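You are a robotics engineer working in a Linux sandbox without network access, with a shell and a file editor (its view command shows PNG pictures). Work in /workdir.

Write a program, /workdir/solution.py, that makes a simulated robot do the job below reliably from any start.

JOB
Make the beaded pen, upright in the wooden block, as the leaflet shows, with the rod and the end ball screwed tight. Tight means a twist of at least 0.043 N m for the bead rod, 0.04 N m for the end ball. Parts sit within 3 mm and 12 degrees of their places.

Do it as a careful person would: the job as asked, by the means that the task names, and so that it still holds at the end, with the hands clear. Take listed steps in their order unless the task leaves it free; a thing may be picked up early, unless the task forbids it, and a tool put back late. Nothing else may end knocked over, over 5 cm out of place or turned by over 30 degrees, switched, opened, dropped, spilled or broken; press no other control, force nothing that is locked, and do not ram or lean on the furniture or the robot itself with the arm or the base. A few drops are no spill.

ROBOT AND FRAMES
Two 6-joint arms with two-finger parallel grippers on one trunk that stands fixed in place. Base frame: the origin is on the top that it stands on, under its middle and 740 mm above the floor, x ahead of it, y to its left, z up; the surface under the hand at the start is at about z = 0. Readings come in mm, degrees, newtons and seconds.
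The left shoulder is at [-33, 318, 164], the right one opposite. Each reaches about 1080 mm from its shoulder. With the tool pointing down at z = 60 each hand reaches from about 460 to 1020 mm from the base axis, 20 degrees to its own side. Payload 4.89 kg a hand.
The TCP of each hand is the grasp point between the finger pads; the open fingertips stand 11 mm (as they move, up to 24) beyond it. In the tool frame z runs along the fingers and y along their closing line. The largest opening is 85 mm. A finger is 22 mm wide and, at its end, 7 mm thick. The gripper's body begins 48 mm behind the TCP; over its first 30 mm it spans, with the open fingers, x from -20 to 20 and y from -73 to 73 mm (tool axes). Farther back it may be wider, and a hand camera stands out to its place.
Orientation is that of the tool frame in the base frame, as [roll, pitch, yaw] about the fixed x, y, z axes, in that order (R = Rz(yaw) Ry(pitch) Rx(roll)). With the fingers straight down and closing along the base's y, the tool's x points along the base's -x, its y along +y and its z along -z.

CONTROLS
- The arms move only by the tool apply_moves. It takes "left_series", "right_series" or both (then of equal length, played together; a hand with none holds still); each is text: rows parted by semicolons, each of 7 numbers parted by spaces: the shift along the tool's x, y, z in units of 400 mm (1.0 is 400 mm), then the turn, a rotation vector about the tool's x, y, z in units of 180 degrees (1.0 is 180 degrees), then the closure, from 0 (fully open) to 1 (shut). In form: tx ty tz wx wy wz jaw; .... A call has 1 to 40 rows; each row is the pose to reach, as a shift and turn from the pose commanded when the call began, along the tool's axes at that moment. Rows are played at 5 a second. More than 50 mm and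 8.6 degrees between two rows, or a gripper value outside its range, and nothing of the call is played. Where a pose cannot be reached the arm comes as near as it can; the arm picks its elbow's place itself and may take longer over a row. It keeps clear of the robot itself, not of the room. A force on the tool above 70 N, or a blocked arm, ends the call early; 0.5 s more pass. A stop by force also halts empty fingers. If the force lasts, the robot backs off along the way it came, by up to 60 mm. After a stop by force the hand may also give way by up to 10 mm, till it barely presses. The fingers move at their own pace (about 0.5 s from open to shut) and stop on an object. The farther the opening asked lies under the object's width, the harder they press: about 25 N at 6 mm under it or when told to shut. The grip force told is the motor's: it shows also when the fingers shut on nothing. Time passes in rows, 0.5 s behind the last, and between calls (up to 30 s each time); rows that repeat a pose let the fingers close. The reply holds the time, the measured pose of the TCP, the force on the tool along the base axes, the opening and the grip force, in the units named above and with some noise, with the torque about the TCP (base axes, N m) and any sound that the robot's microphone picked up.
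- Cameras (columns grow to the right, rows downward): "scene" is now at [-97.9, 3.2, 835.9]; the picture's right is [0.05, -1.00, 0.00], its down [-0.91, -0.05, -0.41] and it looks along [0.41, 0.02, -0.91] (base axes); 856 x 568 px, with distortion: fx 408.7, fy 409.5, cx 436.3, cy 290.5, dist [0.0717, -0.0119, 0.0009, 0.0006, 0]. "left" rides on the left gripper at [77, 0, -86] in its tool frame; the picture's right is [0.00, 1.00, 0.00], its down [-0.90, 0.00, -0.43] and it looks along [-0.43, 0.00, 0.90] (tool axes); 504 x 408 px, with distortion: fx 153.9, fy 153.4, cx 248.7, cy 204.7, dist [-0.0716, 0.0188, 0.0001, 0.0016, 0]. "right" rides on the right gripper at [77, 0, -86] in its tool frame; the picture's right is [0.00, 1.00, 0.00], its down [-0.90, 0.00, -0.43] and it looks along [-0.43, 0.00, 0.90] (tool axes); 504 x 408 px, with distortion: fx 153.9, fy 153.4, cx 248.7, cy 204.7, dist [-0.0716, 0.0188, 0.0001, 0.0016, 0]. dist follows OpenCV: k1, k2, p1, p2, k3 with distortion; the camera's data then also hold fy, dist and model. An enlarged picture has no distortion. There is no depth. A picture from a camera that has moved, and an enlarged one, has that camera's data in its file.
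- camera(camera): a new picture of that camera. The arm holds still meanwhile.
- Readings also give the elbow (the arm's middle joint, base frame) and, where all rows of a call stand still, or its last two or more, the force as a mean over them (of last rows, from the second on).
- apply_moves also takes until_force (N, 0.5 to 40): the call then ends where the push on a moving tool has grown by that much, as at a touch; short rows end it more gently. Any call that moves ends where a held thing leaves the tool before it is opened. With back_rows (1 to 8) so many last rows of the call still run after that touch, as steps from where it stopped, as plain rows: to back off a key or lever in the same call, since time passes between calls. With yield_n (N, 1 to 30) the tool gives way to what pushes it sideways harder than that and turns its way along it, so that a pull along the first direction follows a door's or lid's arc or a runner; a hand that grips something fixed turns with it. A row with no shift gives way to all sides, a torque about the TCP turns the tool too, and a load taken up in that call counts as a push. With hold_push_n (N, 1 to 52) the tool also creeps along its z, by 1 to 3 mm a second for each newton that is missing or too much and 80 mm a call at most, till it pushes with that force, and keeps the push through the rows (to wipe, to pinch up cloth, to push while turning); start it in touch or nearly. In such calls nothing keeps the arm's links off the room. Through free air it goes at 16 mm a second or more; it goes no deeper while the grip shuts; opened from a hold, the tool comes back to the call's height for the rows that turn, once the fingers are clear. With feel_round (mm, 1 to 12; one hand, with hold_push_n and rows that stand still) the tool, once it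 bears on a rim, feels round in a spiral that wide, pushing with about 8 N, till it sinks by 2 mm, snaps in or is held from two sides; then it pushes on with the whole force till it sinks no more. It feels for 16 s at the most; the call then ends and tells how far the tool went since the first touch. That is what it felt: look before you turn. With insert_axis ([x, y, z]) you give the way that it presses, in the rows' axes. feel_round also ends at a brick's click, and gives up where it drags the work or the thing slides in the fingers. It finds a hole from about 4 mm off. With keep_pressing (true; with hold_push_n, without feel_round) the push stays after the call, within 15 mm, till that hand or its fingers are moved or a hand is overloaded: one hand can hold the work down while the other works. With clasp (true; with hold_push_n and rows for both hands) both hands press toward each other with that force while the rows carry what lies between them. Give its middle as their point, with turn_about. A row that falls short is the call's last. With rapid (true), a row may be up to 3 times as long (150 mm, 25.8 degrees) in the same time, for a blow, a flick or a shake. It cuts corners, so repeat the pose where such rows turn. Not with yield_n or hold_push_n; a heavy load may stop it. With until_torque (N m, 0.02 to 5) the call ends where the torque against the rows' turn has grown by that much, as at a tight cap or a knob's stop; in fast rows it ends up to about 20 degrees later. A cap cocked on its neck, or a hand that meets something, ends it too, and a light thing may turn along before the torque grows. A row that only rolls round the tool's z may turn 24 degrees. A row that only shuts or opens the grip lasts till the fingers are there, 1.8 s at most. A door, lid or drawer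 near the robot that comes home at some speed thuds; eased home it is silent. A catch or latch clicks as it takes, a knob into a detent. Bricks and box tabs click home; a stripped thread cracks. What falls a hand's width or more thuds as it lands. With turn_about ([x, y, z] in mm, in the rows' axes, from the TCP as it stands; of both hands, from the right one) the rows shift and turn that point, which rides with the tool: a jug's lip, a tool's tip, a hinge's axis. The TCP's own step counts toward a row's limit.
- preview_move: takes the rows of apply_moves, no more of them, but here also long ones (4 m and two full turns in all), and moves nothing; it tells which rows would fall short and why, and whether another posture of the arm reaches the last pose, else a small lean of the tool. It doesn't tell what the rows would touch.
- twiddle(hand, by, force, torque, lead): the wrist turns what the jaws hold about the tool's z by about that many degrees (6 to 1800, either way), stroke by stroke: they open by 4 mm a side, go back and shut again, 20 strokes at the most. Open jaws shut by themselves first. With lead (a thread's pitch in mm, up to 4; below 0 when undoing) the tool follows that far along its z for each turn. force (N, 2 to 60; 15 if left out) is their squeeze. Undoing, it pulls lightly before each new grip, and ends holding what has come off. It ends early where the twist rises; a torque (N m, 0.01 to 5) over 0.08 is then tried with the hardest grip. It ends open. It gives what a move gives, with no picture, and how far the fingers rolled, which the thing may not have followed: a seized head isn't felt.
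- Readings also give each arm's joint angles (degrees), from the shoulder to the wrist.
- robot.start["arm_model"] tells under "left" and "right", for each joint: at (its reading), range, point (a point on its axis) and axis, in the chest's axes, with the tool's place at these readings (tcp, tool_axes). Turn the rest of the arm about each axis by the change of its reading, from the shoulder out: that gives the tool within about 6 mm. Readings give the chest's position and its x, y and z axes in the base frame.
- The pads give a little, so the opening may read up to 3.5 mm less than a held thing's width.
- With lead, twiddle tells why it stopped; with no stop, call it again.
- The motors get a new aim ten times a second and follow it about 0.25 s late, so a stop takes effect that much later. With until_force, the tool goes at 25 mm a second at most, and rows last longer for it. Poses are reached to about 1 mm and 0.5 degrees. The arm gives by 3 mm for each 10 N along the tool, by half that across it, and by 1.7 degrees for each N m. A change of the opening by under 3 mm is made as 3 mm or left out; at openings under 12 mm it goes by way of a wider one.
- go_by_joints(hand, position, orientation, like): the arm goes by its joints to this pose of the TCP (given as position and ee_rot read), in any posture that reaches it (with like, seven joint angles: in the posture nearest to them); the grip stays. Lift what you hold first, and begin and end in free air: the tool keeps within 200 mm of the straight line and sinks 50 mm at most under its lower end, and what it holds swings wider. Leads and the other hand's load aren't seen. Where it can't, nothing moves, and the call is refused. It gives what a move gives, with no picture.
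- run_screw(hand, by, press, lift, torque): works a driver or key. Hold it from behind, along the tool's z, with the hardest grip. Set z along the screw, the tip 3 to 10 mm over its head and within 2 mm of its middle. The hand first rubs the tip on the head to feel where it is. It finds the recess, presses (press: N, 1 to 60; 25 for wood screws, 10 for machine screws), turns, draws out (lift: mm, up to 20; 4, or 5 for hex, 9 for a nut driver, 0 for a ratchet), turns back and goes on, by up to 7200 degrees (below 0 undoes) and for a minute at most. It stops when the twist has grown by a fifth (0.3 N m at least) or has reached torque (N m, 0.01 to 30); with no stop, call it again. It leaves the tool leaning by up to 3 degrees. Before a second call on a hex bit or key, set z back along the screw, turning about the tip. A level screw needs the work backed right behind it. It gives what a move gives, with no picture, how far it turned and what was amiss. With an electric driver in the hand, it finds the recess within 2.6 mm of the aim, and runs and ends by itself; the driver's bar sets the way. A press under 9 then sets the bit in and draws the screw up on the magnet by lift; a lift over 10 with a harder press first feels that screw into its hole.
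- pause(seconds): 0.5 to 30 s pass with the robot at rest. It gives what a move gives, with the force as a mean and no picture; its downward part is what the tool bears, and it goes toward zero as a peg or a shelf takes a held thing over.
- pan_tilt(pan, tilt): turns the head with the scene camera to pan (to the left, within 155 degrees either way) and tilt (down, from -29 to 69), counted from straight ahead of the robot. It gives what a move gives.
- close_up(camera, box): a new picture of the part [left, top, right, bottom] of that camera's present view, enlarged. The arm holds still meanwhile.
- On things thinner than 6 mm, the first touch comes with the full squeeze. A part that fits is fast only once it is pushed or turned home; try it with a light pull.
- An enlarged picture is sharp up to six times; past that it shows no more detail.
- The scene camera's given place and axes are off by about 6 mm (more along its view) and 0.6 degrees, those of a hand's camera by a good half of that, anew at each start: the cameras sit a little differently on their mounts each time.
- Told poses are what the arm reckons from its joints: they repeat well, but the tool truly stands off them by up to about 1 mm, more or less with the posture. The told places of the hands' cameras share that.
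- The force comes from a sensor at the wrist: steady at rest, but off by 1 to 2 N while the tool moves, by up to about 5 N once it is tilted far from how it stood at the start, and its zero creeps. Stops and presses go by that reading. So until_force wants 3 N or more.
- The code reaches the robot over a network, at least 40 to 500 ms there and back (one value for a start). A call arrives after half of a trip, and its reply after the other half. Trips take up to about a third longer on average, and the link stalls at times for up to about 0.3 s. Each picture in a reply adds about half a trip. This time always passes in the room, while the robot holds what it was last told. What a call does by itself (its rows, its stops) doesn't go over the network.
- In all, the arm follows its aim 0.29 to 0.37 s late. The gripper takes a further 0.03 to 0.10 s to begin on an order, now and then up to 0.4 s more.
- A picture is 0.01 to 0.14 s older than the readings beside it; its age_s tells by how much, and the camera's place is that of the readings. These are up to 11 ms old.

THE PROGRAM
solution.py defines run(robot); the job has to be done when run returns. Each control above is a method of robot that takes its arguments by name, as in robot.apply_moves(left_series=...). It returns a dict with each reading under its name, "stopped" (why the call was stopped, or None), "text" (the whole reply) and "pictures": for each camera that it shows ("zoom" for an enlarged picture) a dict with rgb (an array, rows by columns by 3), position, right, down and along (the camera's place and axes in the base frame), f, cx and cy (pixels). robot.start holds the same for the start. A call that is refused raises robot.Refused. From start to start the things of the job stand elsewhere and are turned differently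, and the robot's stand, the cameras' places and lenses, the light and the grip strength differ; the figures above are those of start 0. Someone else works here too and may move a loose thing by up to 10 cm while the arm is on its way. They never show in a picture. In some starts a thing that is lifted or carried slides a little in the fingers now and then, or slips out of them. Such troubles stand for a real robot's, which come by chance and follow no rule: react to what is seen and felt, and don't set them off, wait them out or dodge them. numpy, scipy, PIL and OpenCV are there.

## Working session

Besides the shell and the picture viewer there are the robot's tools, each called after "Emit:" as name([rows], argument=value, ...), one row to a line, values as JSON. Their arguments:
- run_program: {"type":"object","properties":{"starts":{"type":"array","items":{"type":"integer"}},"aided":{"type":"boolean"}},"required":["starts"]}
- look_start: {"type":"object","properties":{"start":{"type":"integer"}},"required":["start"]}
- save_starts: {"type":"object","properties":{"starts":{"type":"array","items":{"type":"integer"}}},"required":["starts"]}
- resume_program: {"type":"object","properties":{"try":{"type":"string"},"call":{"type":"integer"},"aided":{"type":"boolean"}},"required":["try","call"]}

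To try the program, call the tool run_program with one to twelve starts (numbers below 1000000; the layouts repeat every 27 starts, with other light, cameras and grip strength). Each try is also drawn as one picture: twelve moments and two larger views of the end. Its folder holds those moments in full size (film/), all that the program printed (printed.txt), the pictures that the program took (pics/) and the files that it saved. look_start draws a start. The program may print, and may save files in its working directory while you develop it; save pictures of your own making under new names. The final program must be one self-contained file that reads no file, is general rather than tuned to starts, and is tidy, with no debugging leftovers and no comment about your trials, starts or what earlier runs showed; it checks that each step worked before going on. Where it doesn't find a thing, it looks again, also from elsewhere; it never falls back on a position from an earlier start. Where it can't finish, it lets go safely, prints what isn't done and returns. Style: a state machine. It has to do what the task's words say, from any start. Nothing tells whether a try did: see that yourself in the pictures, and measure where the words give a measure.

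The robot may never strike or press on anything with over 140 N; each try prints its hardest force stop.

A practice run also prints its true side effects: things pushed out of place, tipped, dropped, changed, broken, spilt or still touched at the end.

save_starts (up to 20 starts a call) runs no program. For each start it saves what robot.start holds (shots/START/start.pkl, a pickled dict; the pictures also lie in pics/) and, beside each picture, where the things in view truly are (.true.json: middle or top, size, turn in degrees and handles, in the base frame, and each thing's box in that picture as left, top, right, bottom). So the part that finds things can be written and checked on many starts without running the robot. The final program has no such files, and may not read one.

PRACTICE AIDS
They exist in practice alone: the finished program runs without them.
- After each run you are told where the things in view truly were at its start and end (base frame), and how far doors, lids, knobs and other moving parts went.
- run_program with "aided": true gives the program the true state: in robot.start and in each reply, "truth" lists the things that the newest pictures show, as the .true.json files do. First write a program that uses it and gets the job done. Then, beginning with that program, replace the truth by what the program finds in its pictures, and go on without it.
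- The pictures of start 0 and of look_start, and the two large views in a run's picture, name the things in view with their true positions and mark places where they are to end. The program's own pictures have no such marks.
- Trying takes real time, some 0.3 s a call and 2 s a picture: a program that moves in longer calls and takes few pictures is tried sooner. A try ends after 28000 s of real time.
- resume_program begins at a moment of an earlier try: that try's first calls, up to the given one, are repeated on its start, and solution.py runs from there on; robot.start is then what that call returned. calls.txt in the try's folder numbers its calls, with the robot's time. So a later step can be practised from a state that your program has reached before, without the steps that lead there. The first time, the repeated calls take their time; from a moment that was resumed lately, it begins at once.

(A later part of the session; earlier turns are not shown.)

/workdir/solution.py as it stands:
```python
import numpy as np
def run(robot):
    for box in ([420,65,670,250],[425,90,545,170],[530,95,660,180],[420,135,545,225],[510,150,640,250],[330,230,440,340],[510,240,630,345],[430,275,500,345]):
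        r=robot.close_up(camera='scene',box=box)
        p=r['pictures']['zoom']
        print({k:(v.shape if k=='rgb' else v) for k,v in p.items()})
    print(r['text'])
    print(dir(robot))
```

View /workdir/runs/003_start1/pics/001_zoom.png

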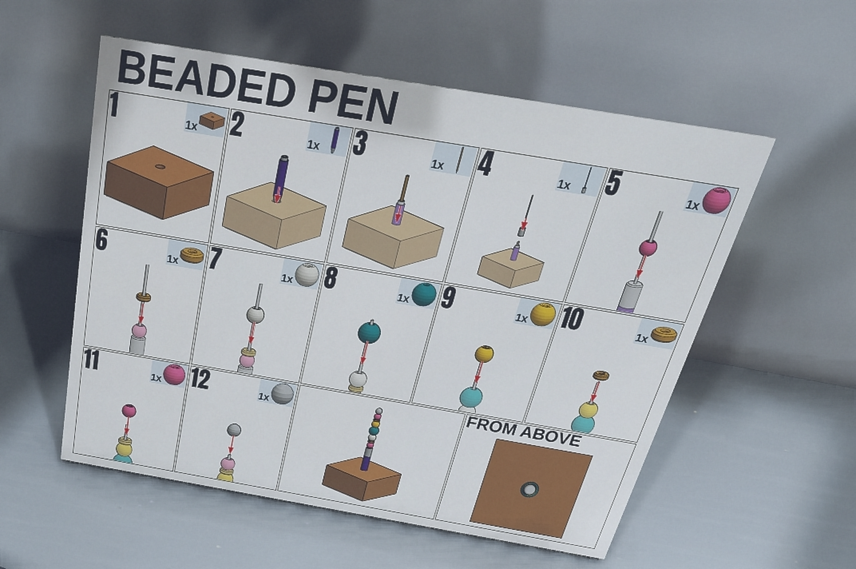

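View /workdir/runs/003_start1/pics/002_zoom.png

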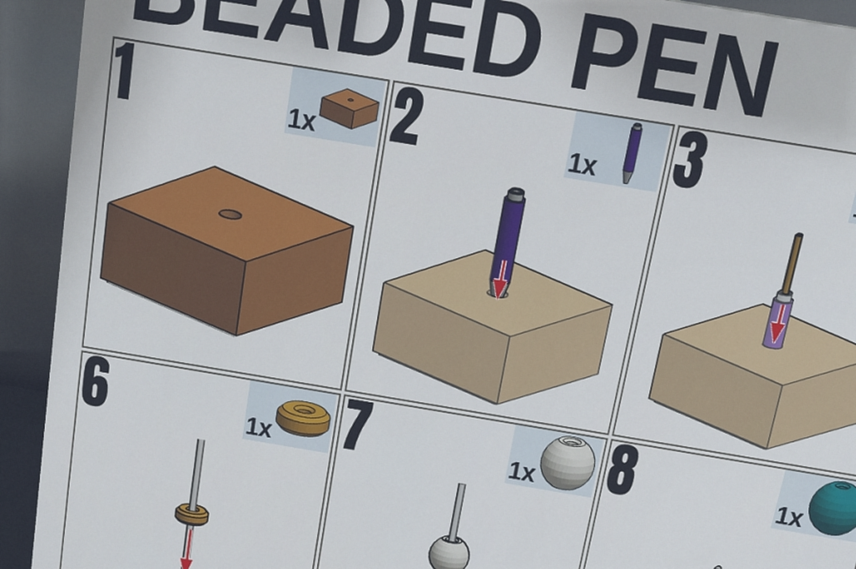

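View /workdir/runs/003_start1/pics/003_zoom.png

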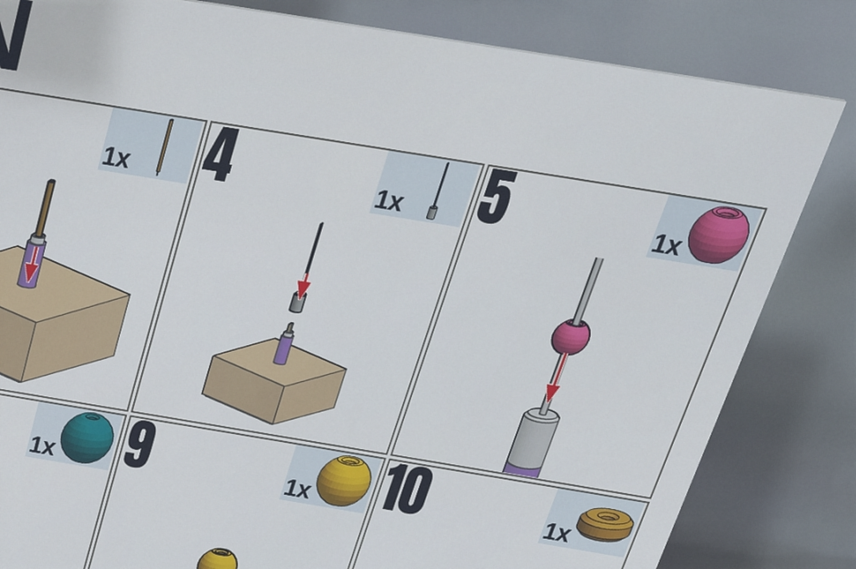

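View /workdir/runs/003_start1/pics/004_zoom.png

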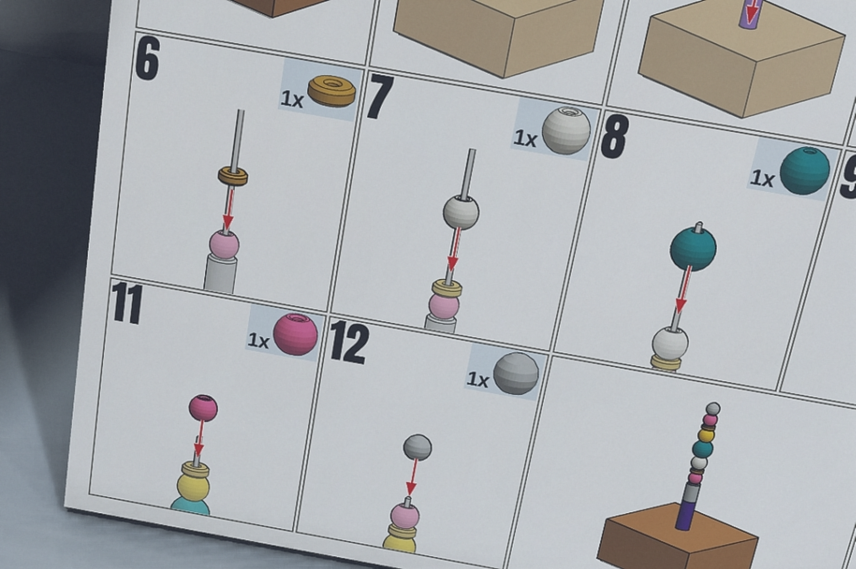

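View /workdir/runs/003_start1/pics/005_zoom.png

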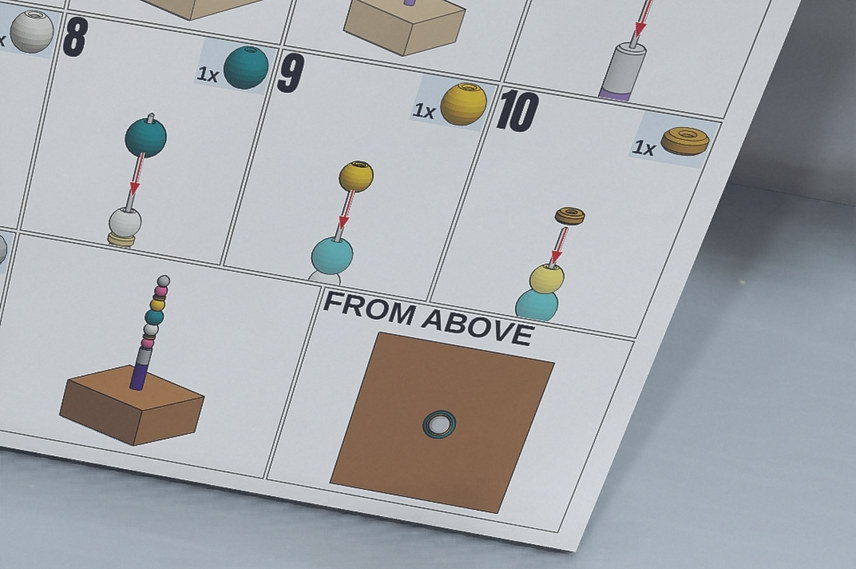

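View /workdir/runs/003_start1/pics/006_zoom.png

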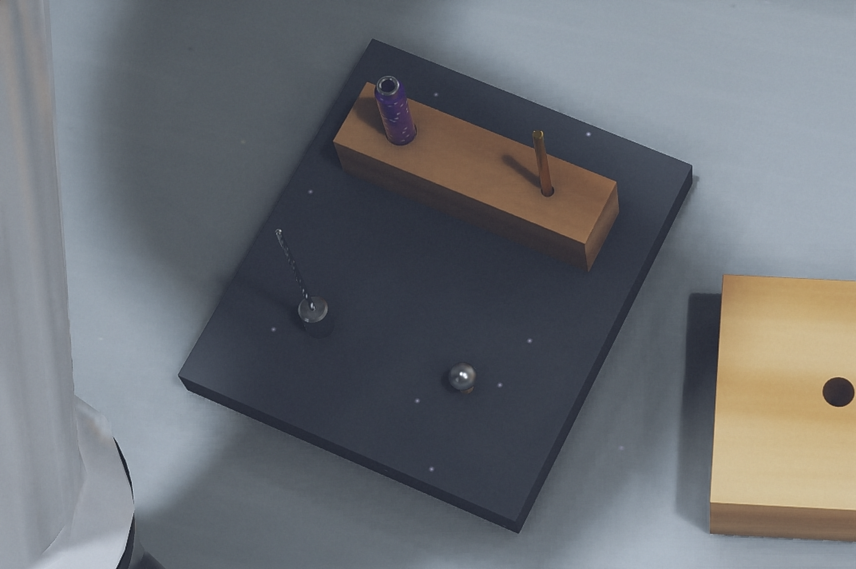

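View /workdir/runs/003_start1/pics/007_zoom.png

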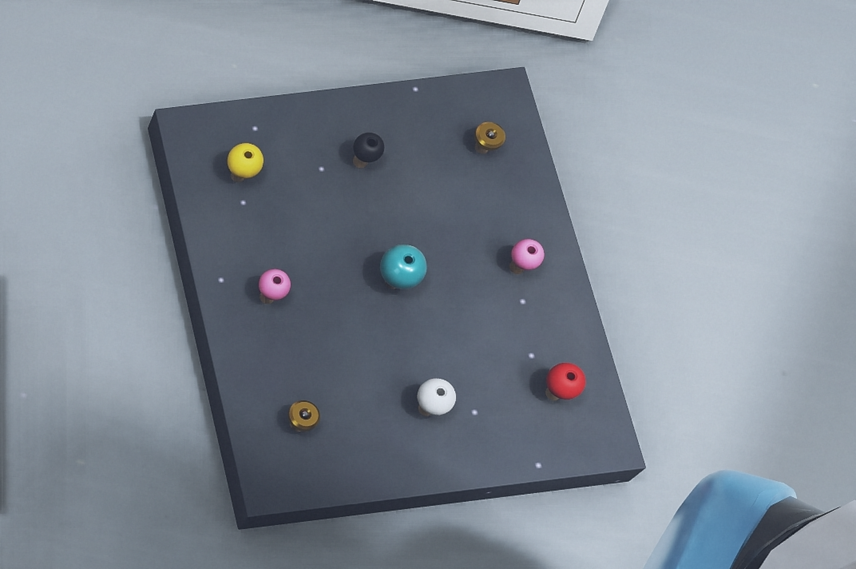

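View /workdir/runs/003_start1/film.png

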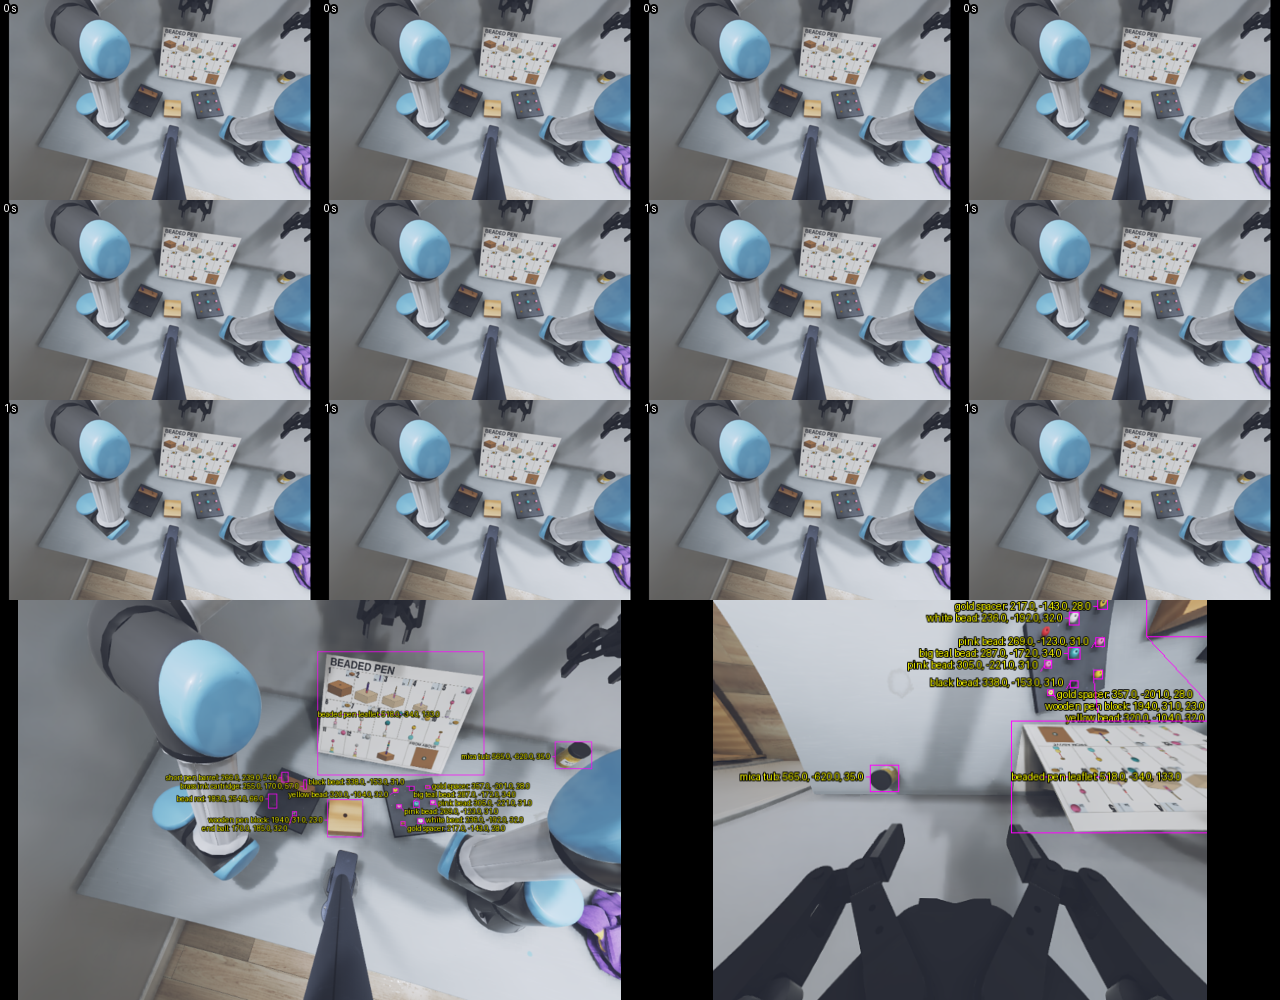

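```bash
cd /workdir; mkdir -p tmp; python3 - <<'E'
import pickle,numpy as np,cv2,json
ims=[]
for s in range(20):
    d=pickle.load(open(f'shots/{s}/start.pkl','rb'))
    im=d['pictures']['scene']['rgb'][...,::-1].copy()
    cv2.putText(im,str(s),(10,40),0,1.4,(0,255,255),3)
    ims.append(cv2.resize(im,None,fx=0.55,fy=0.55,interpolation=cv2.INTER_AREA))
    print(s,d['left_position'],d['right_position'],d['text'].split('\n')[-1],d['pictures']['scene']['position'],d['pictures']['scene']['f'],d['pictures']['left']['f'],d['pictures']['right']['f'], d['arm_model']['left']['point'][0])
cv2.imwrite('tmp/m.png',np.vstack([np.hstack(ims[i*4:i*4+4]) for i in range(5)]))
for s in range(20):
    th={}
    for c in ('scene','left','right'):
        for t in json.load(open(f'shots/{s}/pics/000_{c}.true.json'))['things']:
            th[(t['name'],tuple(t['centre']))]=t
    teal=[t for k,t in th.items() if 'teal' in k[0]][0]
    a=np.radians(teal['yaw']);R=np.array([[np.cos(a),np.sin(a)],[-np.sin(a),np.cos(a)]])
    print(s,teal['centre'],teal['yaw'],sorted((k[0][:5],*(R@(np.array(k[1][:2])-teal['centre'][:2])).round().astype(int).tolist()) for k in th if k[0].endswith('bead') or 'spacer' in k[0]))
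    if s==2:
        for k,t in th.items(): print(t)
E
```

```text
0 [384.8, -57.5, 294.9] [447.2, -532.9, 277.4] head pan, tilt: [3.0, 65.7] [-97.9   3.2 835.9] 408.7 153.9 153.9 [60.0, 420.0, 0.0]
1 [560.1, 26.6, 351.3] [519.6, -419.3, 354.1] head pan, tilt: [14.0, 67.6] [-101.5   14.5  832.3] 402.5 153.9 153.9 [60.0, 420.0, 0.0]
2 [467.3, -84.9, 327.1] [296.9, -770.8, 324.6] chest axes: [[1.0, 0.0004, 0.0], [-0.0004, 1.0, 0.0], [0.0, 0.0, 1.0]] [-134.1  172.8  865.3] 759.7 153.9 153.9 [60.0, 420.0, 0.0]
3 [547.6, 122.6, 352.1] [562.0, -360.2, 301.3] chest axes: [[1.0, 0.0004, 0.0], [-0.0004, 1.0, 0.0], [0.0, 0.0, 1.0]] [  95.  -859.1  405.4] 759.7 153.9 153.9 [60.0, 420.0, 0.0]
4 [544.3, 138.4, 361.8] [537.8, -408.1, 348.5] chest axes: [[1.0, 0.0004, 0.0], [-0.0004, 1.0, 0.0], [0.0, 0.0, 1.0]] [ -34.8 -123.3 1039.5] 670.7 153.9 153.9 [60.0, 420.0, 0.0]
5 [475.0, -0.7, 255.2] [491.6, -617.7, 347.2] chest axes: [[1.0, 0.0004, 0.0], [-0.0004, 1.0, 0.0], [0.0, 0.0, 1.0]] [-298.9  350.5  670.4] 709.8 153.9 153.9 [60.0, 420.0, 0.0]
6 [468.0, -81.2, 316.3] [436.7, -485.1, 262.4] chest axes: [[1.0, 0.0004, 0.0], [-0.0004, 1.0, 0.0], [0.0, 0.0, 1.0]] [  12.7 -293.  1006.4] 759.7 153.9 153.9 [60.0, 420.0, 0.0]
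7 [554.4, 85.7, 312.8] [465.5, -312.5, 363.0] chest axes: [[1.0, 0.0004, 0.0], [-0.0004, 1.0, 0.0], [0.0, 0.0, 1.0]] [  26.3 -742.   500.5] 759.7 153.9 153.9 [60.0, 420.0, 0.0]
8 [465.1, -91.9, 277.9] [457.4, -615.9, 257.4] chest axes: [[1.0, 0.0, 0.0], [0.0, 1.0, 0.0], [0.0, 0.0, 1.0]] [-328.4  378.1  507.1] 759.7 153.9 153.9 [60.0, 420.0, 0.0]
9 [388.5, -11.1, 361.3] [428.6, -589.8, 313.6] head pan, tilt: [-9.7, 64.3] [-96.8 -10.8 837.4] 334.1 153.9 153.9 [60.0, 420.0, 0.0]
10 [617.7, 22.0, 283.2] [605.3, -528.5, 257.6] chest axes: [[1.0, 0.0004, 0.0], [-0.0004, 1.0, 0.0], [0.0, 0.0, 1.0]] [  39.2 -148.5 1076.7] 667.2 153.9 153.9 [60.0, 420.0, 0.0]
11 [559.7, -41.6, 320.7] [377.8, -574.6, 288.4] chest axes: [[1.0, 0.0004, 0.0], [-0.0004, 1.0, 0.0], [0.0, 0.0, 1.0]] [  22.5   72.5 1041.7] 656.7 153.9 153.9 [60.0, 420.0, 0.0]
12 [473.2, -38.5, 261.4] [429.3, -470.2, 321.1] chest axes: [[1.0, 0.0004, 0.0], [-0.0004, 1.0, 0.0], [0.0, 0.0, 1.0]] [ -31.   -50.2 1058.1] 759.7 153.9 153.9 [60.0, 420.0, 0.0]
13 [387.1, -32.4, 312.6] [466.8, -510.1, 337.2] chest axes: [[1.0, 0.0004, 0.0], [-0.0004, 1.0, 0.0], [0.0, 0.0, 1.0]] [ -81.2   63.4 1044.2] 558.5 153.9 153.9 [60.0, 420.0, 0.0]
14 [559.7, 38.0, 314.0] [636.1, -396.5, 312.4] chest axes: [[1.0, 0.0, 0.0], [0.0, 1.0, 0.0], [0.0, 0.0, 1.0]] [  44.7 -154.5 1048.8] 660.1 153.9 153.9 [60.0, 420.0, 0.0]
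15 [472.0, -48.6, 256.7] [474.5, -492.8, 318.9] chest axes: [[1.0, 0.0004, 0.0], [-0.0004, 1.0, 0.0], [0.0, 0.0, 1.0]] [   0.   -77.2 1056.6] 591.2 153.9 153.9 [60.0, 420.0, 0.0]
16 [387.1, -32.5, 352.0] [477.5, -521.2, 269.6] chest axes: [[1.0, 0.0004, 0.0], [-0.0004, 1.0, 0.0], [0.0, 0.0, 1.0]] [-129.   -10.  1062.5] 719.4 153.9 153.9 [60.0, 420.0, 0.0]
17 [474.6, 5.6, 261.5] [509.3, -557.8, 354.5] chest axes: [[1.0, 0.0004, 0.0], [-0.0004, 1.0, 0.0], [0.0, 0.0, 1.0]] [-120.8   20.5 1441.7] 759.7 153.9 153.9 [60.0, 420.0, 0.0]
18 [561.1, -8.2, 331.1] [419.1, -478.3, 259.7] head pan, tilt: [-1.6, 61.5] [-92.3  -1.8 840.6] 340.7 153.9 153.9 [60.0, 420.0, 0.0]
19 [387.3, -36.6, 330.8] [437.1, -675.9, 278.5] head pan, tilt: [-15.2, 61.1] [-94.2 -17.9 841.2] 404.8 153.9 153.9 [60.0, 420.0, 0.0]
0 [260.0, -211.0, 34.0] -72.0 [('big t', 0, 0), ('black', 0, 56), ('gold ', -52, -54), ('gold ', 52, 54), ('pink ', -52, 0), ('pink ', 52, 0), ('white', 0, -55), ('yello', -51, 56)]
1 [287.0, -172.0, 34.0] -69.0 [('big t', 0, 0), ('black', 1, 54), ('gold ', -52, -55), ('gold ', 52, 55), ('pink ', -52, 1), ('pink ', 52, -1), ('white', 0, -55), ('yello', -52, 55)]
2 [234.0, -344.0, 34.0] -85.0 [('big t', 0, 0), ('gold ', -52, -55), ('gold ', 51, 56), ('pink ', -52, 0), ('pink ', 51, 1), ('white', 0, -55), ('yello', -52, 55)]
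{'name': 'wooden pen block', 'centre': [171.0, -177.0, 23.0], 'size': [100.0, 100.0, 46.0], 'yaw': -95.0, 'tilt': 0, 'foot_top_z': [0.0, 46.0]}
{'name': 'short pen barrel', 'centre': [284.0, 81.0, 54.0], 'size': [12.0, 12.0, 71.0], 'yaw': -65.0, 'tilt': 0, 'foot_top_z': [18.0, 89.0]}
{'name': 'brass ink cartridge', 'centre': [314.0, 18.0, 57.0], 'size': [4.0, 4.0, 78.0], 'yaw': -65.0, 'tilt': 2, 'foot_top_z': [18.0, 96.0]}
{'name': 'pink bead', 'centre': [229.0, -292.0, 31.0], 'size': [11.0, 11.0, 10.0], 'yaw': -85.0, 'tilt': 0, 'foot_top_z': [26.0, 37.0]}
{'name': 'gold spacer', 'centre': [294.0, -390.0, 28.0], 'size': [11.0, 11.0, 4.0], 'yaw': -85.0, 'tilt': 0, 'foot_top_z': [26.0, 31.0], 'box': [393, 164, 399, 169]}
{'name': 'white bead', 'centre': [179.0, -349.0, 32.0], 'size': [13.0, 13.0, 12.0], 'yaw': -85.0, 'tilt': 0, 'foot_top_z': [26.0, 39.0], 'box': [431, 113, 441, 120]}
{'name': 'big teal bead', 'centre': [234.0, -344.0, 34.0], 'size': [17.0, 17.0, 16.0], 'yaw': -85.0, 'tilt': 0, 'foot_top_z': [26.0, 42.0], 'box': [421, 138, 432, 147]}
{'name': 'yellow bead', 'centre': [284.0, -287.0, 32.0], 'size': [13.0, 13.0, 12.0], 'yaw': -85.0, 'tilt': 0, 'foot_top_z': [26.0, 39.0], 'box': [433, 160, 443, 166]}
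{'name': 'gold spacer', 'centre': [175.0, -297.0, 28.0], 'size': [11.0, 11.0, 4.0], 'yaw': -85.0, 'tilt': 0, 'foot_top_z': [26.0, 31.0]}
{'name': 'pink bead', 'centre': [239.0, -395.0, 31.0], 'size': [11.0, 11.0, 10.0], 'yaw': -85.0, 'tilt': 0, 'foot_top_z': [26.0, 37.0], 'box': [401, 141, 408, 147]}
{'name': 'bead rod', 'centre': [207.0, 45.0, 66.0], 'size': [12.0, 12.0, 96.0], 'yaw': -65.0, 'tilt': 0, 'foot_top_z': [18.0, 114.0]}
{'name': 'end ball', 'centre': [236.0, -19.0, 32.0], 'size': [12.0, 12.0, 11.0], 'yaw': -65.0, 'tilt': 0, 'foot_top_z': [26.0, 37.0]}
{'name': 'beaded pen leaflet', 'centre': [510.0, -111.0, 133.0], 'size': [420.0, 193.0, 265.0], 'yaw': -87.0, 'tilt': 0, 'foot_top_z': [0.0, 265.0], 'box': [371, 201, 527, 343]}
{'name': 'pen parts board', 'centre': [262.0, 32.0, 24.0], 'size': [160.0, 180.0, 48.0], 'yaw': -65.0, 'tilt': 0, 'foot_top_z': [0.0, 48.0]}
{'name': 'purple t-shirt', 'centre': [51.0, -840.0, 28.0], 'corners': [[-48.0, -835.0, 38.0], [-27.0, -931.0, 13.0], [162.0, -856.0, 11.0], [99.0, -723.0, 7.0]], 'top_z': 73.0, 'own_corners': [[33.0, -903.0, 2.0], [120.0, -874.0, 2.0], [147.0, -844.0, 1.0], [-31.0, -884.0, 1.0]], 'lies_open': 0.2, 'neck': [72.0, -740.0, 2.0], 'box': [165, -2, 274, 108]}
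{'name': 'mica tub', 'centre': [565.0, -770.0, 35.0], 'size': [54.0, 54.0, 70.0], 'yaw': -74.0, 'tilt': 0, 'foot_top_z': [0.0, 70.0], 'box': [241, 237, 259, 264]}
3 [311.0, -145.0, 34.0] -94.0 [('big t', 0, 0), ('black', 0, 54), ('gold ', -52, -56), ('gold ', 51, 55), ('pink ', -52, -1), ('pink ', 51, 0), ('white', 0, -55), ('yello', -52, 55)]
4 [380.0, -140.0, 34.0] -90.0 [('big t', 0, 0), ('black', -1, 55), ('gold ', -52, -55), ('gold ', 51, 56), ('pink ', -52, 0), ('pink ', 52, 1), ('white', 0, -55), ('yello', -53, 55)]
5 [328.0, -271.0, 34.0] -97.0 [('big t', 0, 0), ('black', 0, 55), ('gold ', -52, -56), ('gold ', 52, 55), ('pink ', -51, 0), ('pink ', 52, 0), ('white', 1, -55), ('yello', -52, 55)]
6 [302.0, -244.0, 34.0] -86.0 [('big t', 0, 0), ('black', 0, 54), ('gold ', -51, -56), ('gold ', 52, 55), ('pink ', -51, 0), ('pink ', 52, 0), ('red b', 52, -55), ('white', 1, -55), ('yello', -52, 54)]
7 [322.0, -142.0, 34.0] -82.0 [('big t', 0, 0), ('black', 0, 56), ('gold ', -52, -54), ('gold ', 52, 55), ('pink ', -51, 0), ('pink ', 53, 1), ('red b', 52, -55), ('white', 0, -55), ('yello', -52, 56)]
8 [286.0, -256.0, 34.0] -109.0 [('big t', 0, 0), ('black', 0, 56), ('gold ', -51, -55), ('gold ', 52, 56), ('pink ', -52, 0), ('pink ', 52, 1), ('white', 1, -55), ('yello', -52, 55)]
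9 [247.0, -284.0, 34.0] -79.0 [('big t', 0, 0), ('black', 0, 55), ('gold ', -52, -54), ('gold ', 52, 55), ('pink ', -52, 1), ('pink ', 52, 0), ('white', 0, -55), ('yello', -51, 56)]
10 [311.0, -183.0, 34.0] -71.0 [('big t', 0, 0), ('black', 0, 55), ('gold ', -52, -55), ('gold ', 52, 55), ('pink ', -52, 0), ('pink ', 52, 0), ('white', 0, -55), ('yello', -52, 55)]
11 [319.0, -246.0, 34.0] -91.0 [('big t', 0, 0), ('black', 0, 55), ('gold ', -52, -55), ('gold ', 52, 55), ('pink ', -52, 0), ('pink ', 52, 0), ('red b', 52, -55), ('white', 0, -55), ('yello', -52, 55)]
12 [241.0, -219.0, 34.0] -103.0 [('big t', 0, 0), ('black', 0, 55), ('gold ', -51, -55), ('gold ', 52, 55), ('pink ', -51, -1), ('pink ', 52, 1), ('white', 0, -55), ('yello', -52, 55)]
13 [241.0, -200.0, 34.0] -90.0 [('big t', 0, 0), ('black', 0, 55), ('gold ', -52, -55), ('gold ', 52, 55), ('pink ', -52, 0), ('pink ', 52, 0), ('white', 0, -55), ('yello', -52, 55)]
14 [324.0, -157.0, 34.0] -117.0 [('big t', 0, 0), ('black', 0, 55), ('gold ', -52, -55), ('gold ', 51, 55), ('pink ', -52, 1), ('pink ', 51, 0), ('white', 0, -55), ('yello', -52, 56)]
15 [311.0, -252.0, 34.0] -101.0 [('big t', 0, 0), ('black', 0, 55), ('gold ', -53, -54), ('gold ', 52, 55), ('pink ', -52, 1), ('pink ', 52, 0), ('white', 0, -55), ('yello', -51, 55)]
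16 [199.0, -251.0, 34.0] -101.0 [('big t', 0, 0), ('black', 0, 55), ('gold ', -52, -55), ('gold ', 51, 55), ('pink ', -52, 0), ('pink ', 52, 0), ('white', 0, -55), ('yello', -52, 55)]
17 [276.0, -188.0, 34.0] -99.0 [('big t', 0, 0), ('black', -1, 55), ('gold ', -52, -56), ('gold ', 52, 55), ('pink ', -51, -1), ('pink ', 52, 0), ('white', 1, -56), ('yello', -52, 55)]
18 [251.0, -252.0, 34.0] -113.0 [('big t', 0, 0), ('black', -1, 55), ('gold ', -52, -56), ('gold ', 51, 55), ('pink ', -52, 0), ('pink ', 52, 0), ('white', 0, -56), ('yello', -53, 55)]
19 [380.0, -281.0, 34.0] -103.0 [('big t', 0, 0), ('gold ', -51, -55), ('gold ', 52, 56), ('pink ', -51, 0), ('pink ', 52, 1), ('white', 0, -54), ('yello', -52, 55)]
```

View /workdir/tmp/m.png

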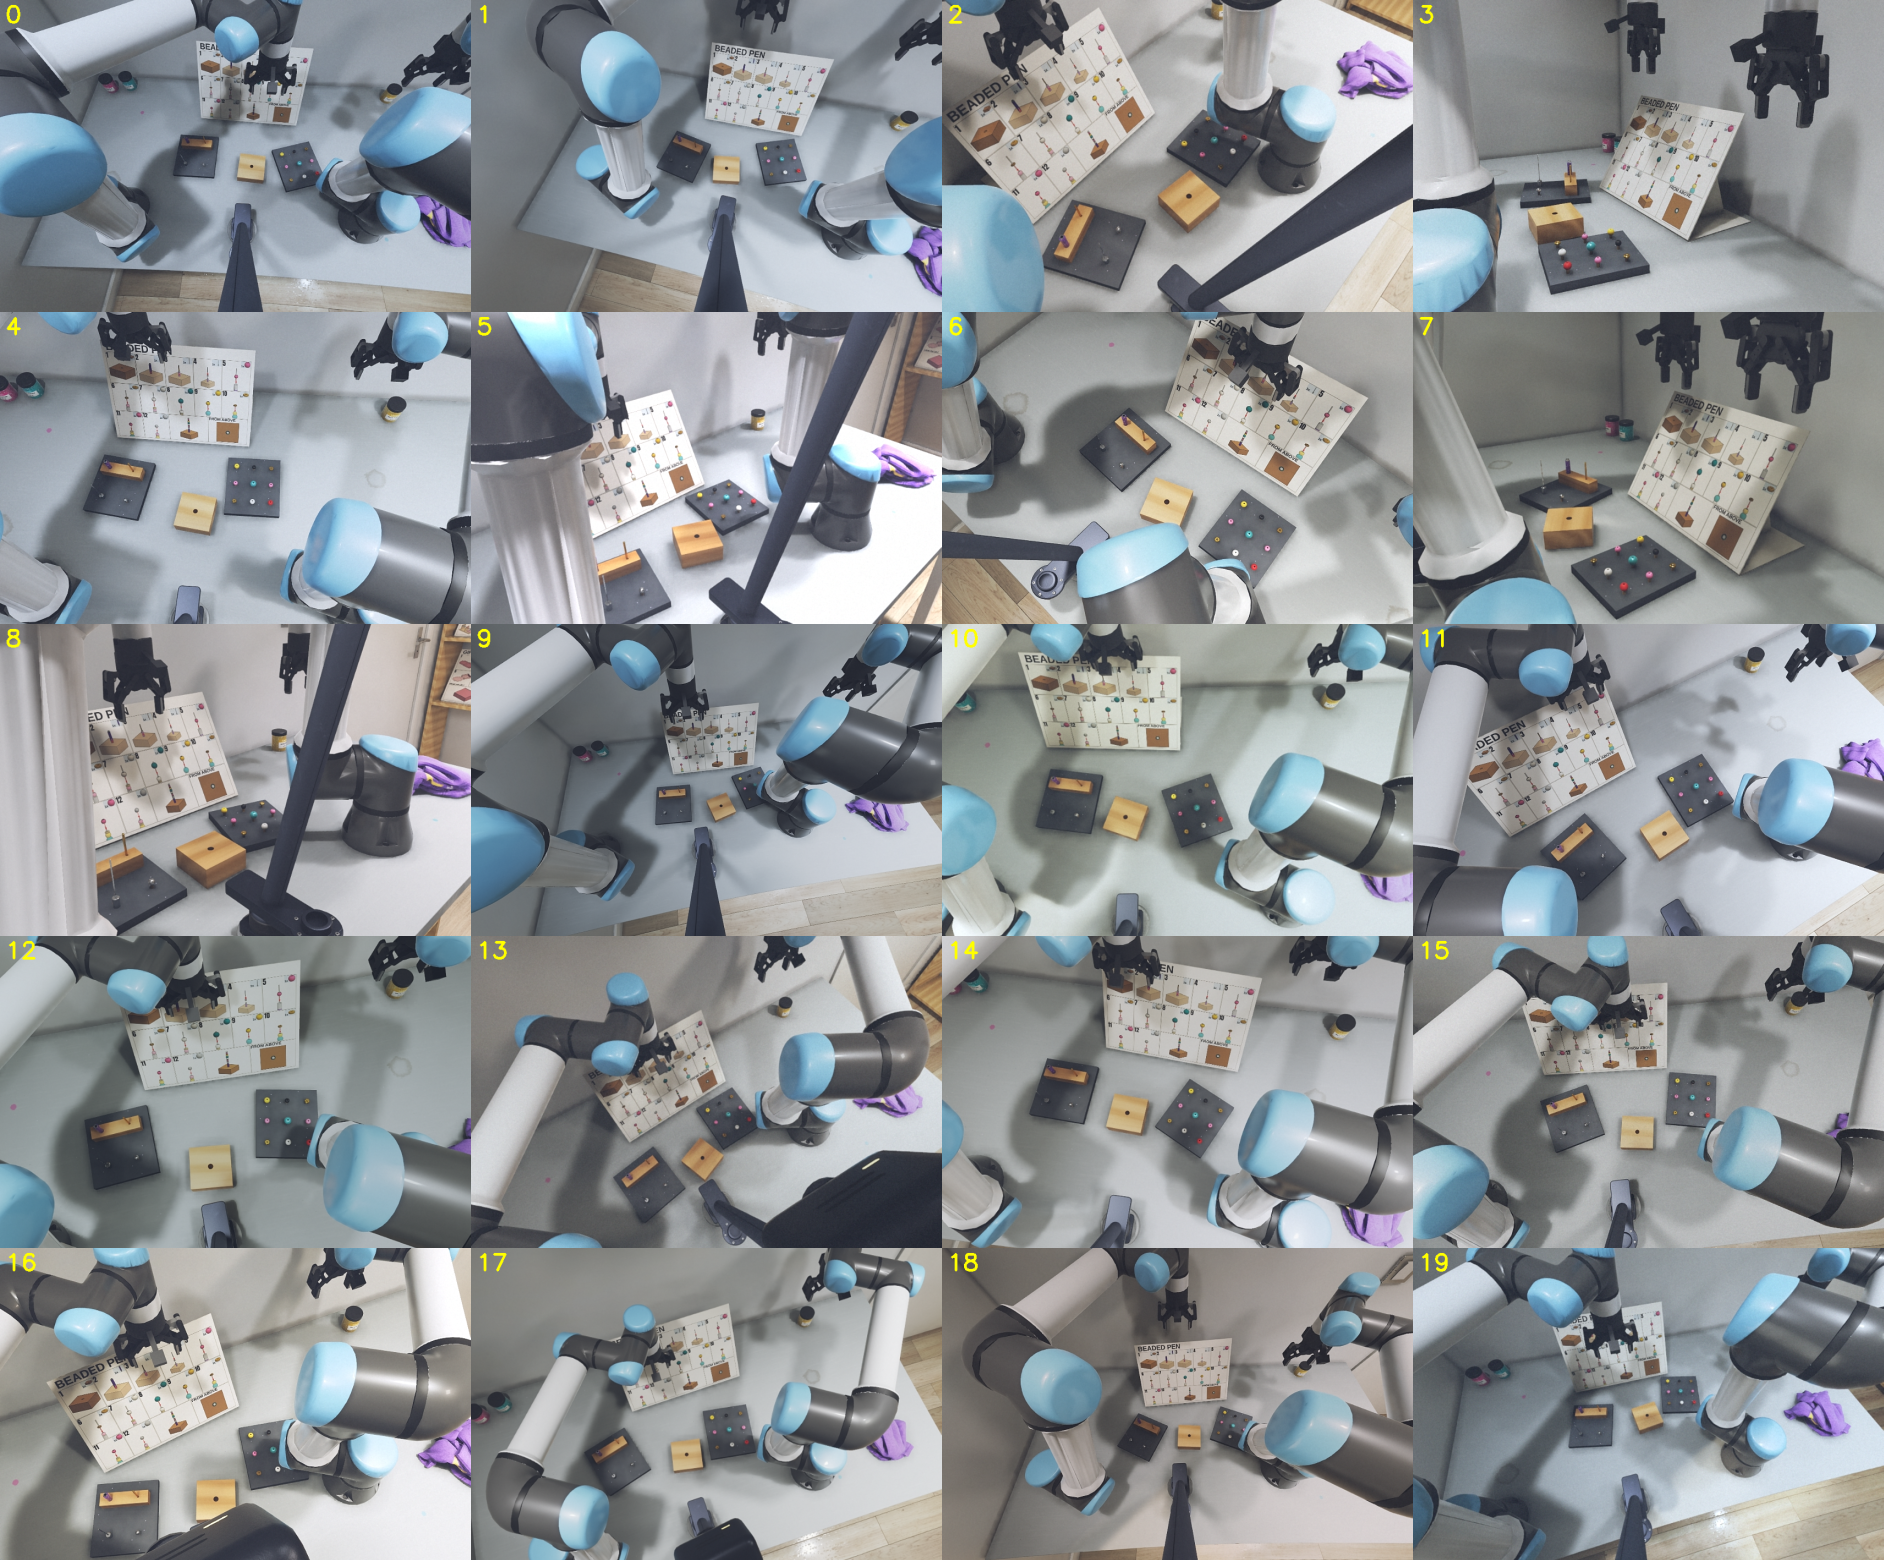

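```bash
cd /workdir; mkdir -p dev; cat > dev/lib0.py <<'E'
import time, pickle
import numpy as np, cv2
from scipy.spatial.transform import Rotation as Rot

def down(yaw):
    """tool pointing down, camera side (tool x) toward azimuth yaw"""
    a=np.radians(yaw); x=np.array([np.cos(a),np.sin(a),0]); z=np.array([0,0,-1.])
    return np.column_stack([x,np.cross(z,x),z])
class Bot:
    def __init__(s,robot):
        s.r=robot; s.last=dict(robot.start); s.jaw={h:float(np.clip(1-s.last[h+'_opening']/85,0,1)) for h in('left','right')}
        s.truth={}; s.shots=[]; s.note(robot.start)
    def note(s,r):
        s.last.update({k:v for k,v in r.items()})
        if r.get('truth'):
            t=r['truth']
            s.truth=t
        return r
    def pose(s,h):
        return np.array(s.last[h+'_position'],float),Rot.from_euler('xyz',s.last[h+'_ee_rot'],degrees=True).as_matrix()
    def rows(s,h,p=None,R=None,w=None,step=40,rstep=8,hold=0):
        p0,R0=s.pose(h)
        d=np.zeros(3) if p is None else R0.T@(np.array(p,float)-p0)
        rv=np.zeros(3) if R is None else Rot.from_matrix(R0.T@R).as_rotvec(degrees=True)
        if w is not None: s.jaw[h]=float(np.clip(1-w/85,0,1))
        n=int(max(1,np.ceil(np.linalg.norm(d)/step),np.ceil(np.linalg.norm(rv)/rstep)))
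        fr=[(i+1)/n for i in range(n)]+[1]*hold
        return ';'.join(' '.join('%.6f'%v for v in (*(d*f/400),*(rv*f/180),s.jaw[h])) for f in fr)
    def move(s,h,p=None,R=None,w=None,step=40,rstep=8,hold=0,say=True,**kw):
        t=time.time()
        r=s.note(s.r.apply_moves(**{h+'_series':s.rows(h,p,R,w,step,rstep,hold)},**kw))
        if say: s.say(h,r,'move %s (%.1fs)'%(None if p is None else np.round(p,1),time.time()-t))
        return r
    def say(s,h,r,tag=''):
        print(tag,h,'t',r.get('time'),r[h+'_position'],r[h+'_ee_rot'],'F',r[h+'_contact_force'],'T',r[h+'_torque'],'w',r[h+'_opening'],r[h+'_gripper_force'],'stop',r['stopped'],list(r.get('pictures',{})))
    def preview(s,h,p,R):
        return s.r.preview_move(**{h+'_series':s.rows(h,p,R)})
    def zoom(s,cam,pt,half=42,tag=''):
        h=cam; p,R=s.pose(h)
        q=R.T@(np.array(pt,float)-p)-[77,0,-86]
        c=np.array([[0,1,0],[-.9029,0,-.4299],[-.4299,0,.9029]])@q
        x,y=c[:2]/c[2]; r2=x*x+y*y; k=1-.0716*r2+.0188*r2*r2
        u,v=248.7+153.9*x*k,204.7+153.4*y*k
        hh=half*408/504
        r=s.r.close_up(camera=cam,box=[int(u-half),int(v-hh),int(u+half),int(v+hh)])
        s.keep(r['pictures']['zoom'],cam,tag)
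        return r
    def cam(s,cam,tag=''):
        r=s.r.camera(camera=cam); s.keep(r['pictures'][cam],cam,tag); 
        if r.get('truth'): s.truth=r['truth']
        return r
    def keep(s,pic,cam,tag):
        s.shots.append(dict(pic=dict(pic),cam=cam,tag=tag,pose={h:s.pose(h) for h in('left','right')},w={h:s.last[h+'_opening'] for h in('left','right')}))
    def save(s):
        pickle.dump(s.shots,open('shots.pkl','wb'))
def things(truth):
    t=truth['things'] if isinstance(truth,dict) else truth
    return t
E
cat > dev/e1.py <<'E'
def run(robot):
    b=Bot(robot)
    print(type(b.truth), str(b.truth)[:300])
    T={t['name']:np.array(t['centre']) for t in things(b.truth)}
    r=b.move('left',[300,0,280],down(135)); print(r['text']); print(list(r))
    t=time.time(); r=b.cam('left'); print(time.time()-t, r['text'],list(r))
    print(b.preview('left',[200,-350,50],down(135))['text'])
    for n,z in (('wooden pen block',46),('short pen barrel',89),('brass ink cartridge',96),('bead rod',114),('end ball',37),('big teal bead',42),('gold spacer',31)):
        p=T[n].copy(); 
        b.move('left',[p[0],p[1],170],down(180),w=30)
        b.move('left',[p[0],p[1],z+35],down(180))
        b.move('left',[p[0],p[1],z+35],down(180))
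        t=time.time()
        b.zoom('left',[p[0],p[1],z-10],tag=n); print(time.time()-t)
        b.cam('left',tag=n)
        b.move('left',[p[0],p[1],170],down(180))
    b.save()
E
cat dev/lib0.py dev/e1.py > solution.py
```

```text
(no output)
```

Emit:
run_program(starts=[0], aided=true)

```text
start 0: the program ran to its end; ended at 49 s after 45 calls; force stops 0; side effects: none; picture: runs/004_start0/film.png
truly, at the start (base frame, mm): wooden pen block middle [232.0, -26.0, 23.0], turned -94.0 degrees; short pen barrel middle [322.0, 233.0, 54.0], turned -91.0 degrees; brass ink cartridge middle [322.0, 163.0, 57.0], turned -91.0 degrees; pink bead middle [244.0, -161.0, 31.0], turned -72.0 degrees; gold spacer middle [328.0, -244.0, 28.0], turned -72.0 degrees; white bead middle [208.0, -228.0, 32.0], turned -72.0 degrees; big teal bead middle [260.0, -211.0, 34.0], turned -72.0 degrees; yellow bead middle [297.0, -145.0, 32.0], turned -72.0 degrees; gold spacer middle [192.0, -178.0, 28.0], turned -72.0 degrees; pink bead middle [276.0, -260.0, 31.0], turned -72.0 degrees; bead rod middle [237.0, 234.0, 66.0], turned -91.0 degrees; end ball middle [237.0, 164.0, 32.0], turned -91.0 degrees; beaded pen leaflet middle [557.0, -8.0, 133.0], turned -92.0 degrees; black bead middle [313.0, -194.0, 31.0], turned -72.0 degrees; mica tub middle [615.0, -620.0, 35.0], turned -74.0 degrees; bead board middle [260.0, -211.0, 16.0], turned -72.0 degrees
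truly, at the end (base frame, mm): wooden pen block middle [232.0, -26.0, 23.0], turned -94.0 degrees; short pen barrel middle [322.0, 233.0, 54.0], turned -91.0 degrees; brass ink cartridge middle [322.0, 163.0, 57.0], turned -91.0 degrees; pink bead middle [244.0, -161.0, 31.0], turned -72.0 degrees; gold spacer middle [328.0, -244.0, 28.0], turned -72.0 degrees; white bead middle [208.0, -228.0, 32.0], turned -72.0 degrees; big teal bead middle [260.0, -211.0, 34.0], turned -72.0 degrees; yellow bead middle [297.0, -145.0, 32.0], turned -72.0 degrees; gold spacer middle [192.0, -178.0, 28.0], turned -72.0 degrees; pink bead middle [276.0, -260.0, 31.0], turned -72.0 degrees; bead rod middle [237.0, 234.0, 66.0], turned -91.0 degrees; end ball middle [237.0, 164.0, 32.0], turned -91.0 degrees; red bead middle [224.0, -277.0, 32.0], turned -72.0 degrees; bead board middle [260.0, -211.0, 16.0], turned -72.0 degrees; black bead middle [313.0, -194.0, 31.0], turned -72.0 degrees; mica tub middle [615.0, -620.0, 35.0], turned -74.0 degrees
None []
move [237. 234. 170.] (0.6s) left t 24.7 [237.8, 234.2, 170.0] [180.0, 0.1, 179.9] F [0.0, 0.2, -0.3] T [-0.01, -0.01, 0.0] w 29.5 0.0 stop None []
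move [237. 234. 149.] (0.8s) left t 25.9 [236.5, 234.2, 149.6] [179.9, 0.0, 179.9] F [-0.6, -0.1, -0.1] T [0.01, -0.1, 0.03] w 29.5 0.1 stop None []
move [237. 234. 149.] (0.4s) left t 27.1 [236.6, 234.1, 148.6] [180.0, 0.0, 179.9] F [-0.4, -0.3, 0.5] T [0.04, -0.06, 0.02] w 29.5 0.1 stop None []
0.5240142345428467
move [237. 234. 170.] (0.5s) left t 29.1 [237.3, 234.2, 170.0] [-180.0, 0.1, -179.7] F [-0.1, -0.4, -0.5] T [0.05, -0.01, -0.01] w 29.5 0.0 stop None []
move [237. 164. 170.] (0.6s) left t 30.5 [236.4, 163.7, 170.5] [179.9, -0.2, 179.8] F [-0.1, -0.2, -0.3] T [0.02, 0.0, 0.01] w 29.5 0.1 stop None []
move [237. 164.  72.] (1.1s) left t 32.1 [237.2, 164.0, 71.8] [-179.7, 0.0, -179.7] F [-0.2, 0.2, 0.4] T [-0.02, -0.05, 0.02] w 29.5 0.0 stop None []
move [237. 164.  72.] (0.5s) left t 33.2 [237.4, 163.9, 71.8] [179.9, 0.0, 179.8] F [-0.1, 0.1, 0.3] T [-0.01, -0.02, 0.02] w 29.5 0.1 stop None []
0.6204156875610352
move [237. 164. 170.] (0.8s) left t 35.6 [236.6, 163.6, 170.1] [179.9, 0.1, 179.8] F [0.1, 0.1, -0.4] T [-0.02, 0.02, 0.0] w 29.5 0.2 stop None []
move [ 260. -211.  170.] (1.6s) left t 38.8 [262.0, -210.8, 170.7] [180.0, -0.2, -179.8] F [0.0, 0.7, -0.4] T [-0.11, 0.01, 0.01] w 29.5 0.1 stop None []
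move [ 260. -211.   77.] (0.5s) left t 40.1 [261.3, -210.6, 133.1] [180.0, -0.2, -179.8] F [-0.2, 0.0, 0.6] T [0.01, -0.03, 0.02] w 29.5 0.0 stop None []
move [ 260. -211.   77.] (0.4s) left t 41.3 [261.4, -210.7, 133.3] [-179.9, -0.2, -179.8] F [0.0, -0.1, 0.4] T [0.01, -0.01, 0.03] w 29.5 0.0 stop None []
0.9210679531097412
move [ 260. -211.  170.] (0.4s) left t 43.4 [259.7, -211.2, 170.4] [-179.9, -0.1, -179.8] F [0.5, 0.6, -0.4] T [-0.08, 0.07, 0.0] w 29.5 0.0 stop None []
move [ 192. -178.  170.] (0.4s) left t 44.7 [209.5, -185.9, 169.5] [-179.9, 0.4, 179.7] F [0.5, -0.4, -0.4] T [0.08, 0.07, 0.0] w 29.5 0.0 stop None []
move [ 192. -178.   66.] (0.4s) left t 45.9 [209.6, -185.9, 169.5] [180.0, 0.3, 179.7] F [0.8, 0.0, -0.3] T [0.02, 0.1, 0.02] w 29.5 0.1 stop None []
move [ 192. -178.   66.] (0.4s) left t 47.1 [209.6, -185.9, 169.5] [180.0, 0.3, 179.7] F [0.4, -0.2, -0.2] T [0.05, 0.04, 0.01] w 29.5 0.1 stop None []
0.9556748867034912
move [ 192. -178.  170.] (0.4s) left t 49.1 [209.6, -185.9, 169.5] [180.0, 0.3, 179.7] F [0.5, -0.1, -0.3] T [0.04, 0.06, 0.01] w 29.5 0.1 stop None []
```

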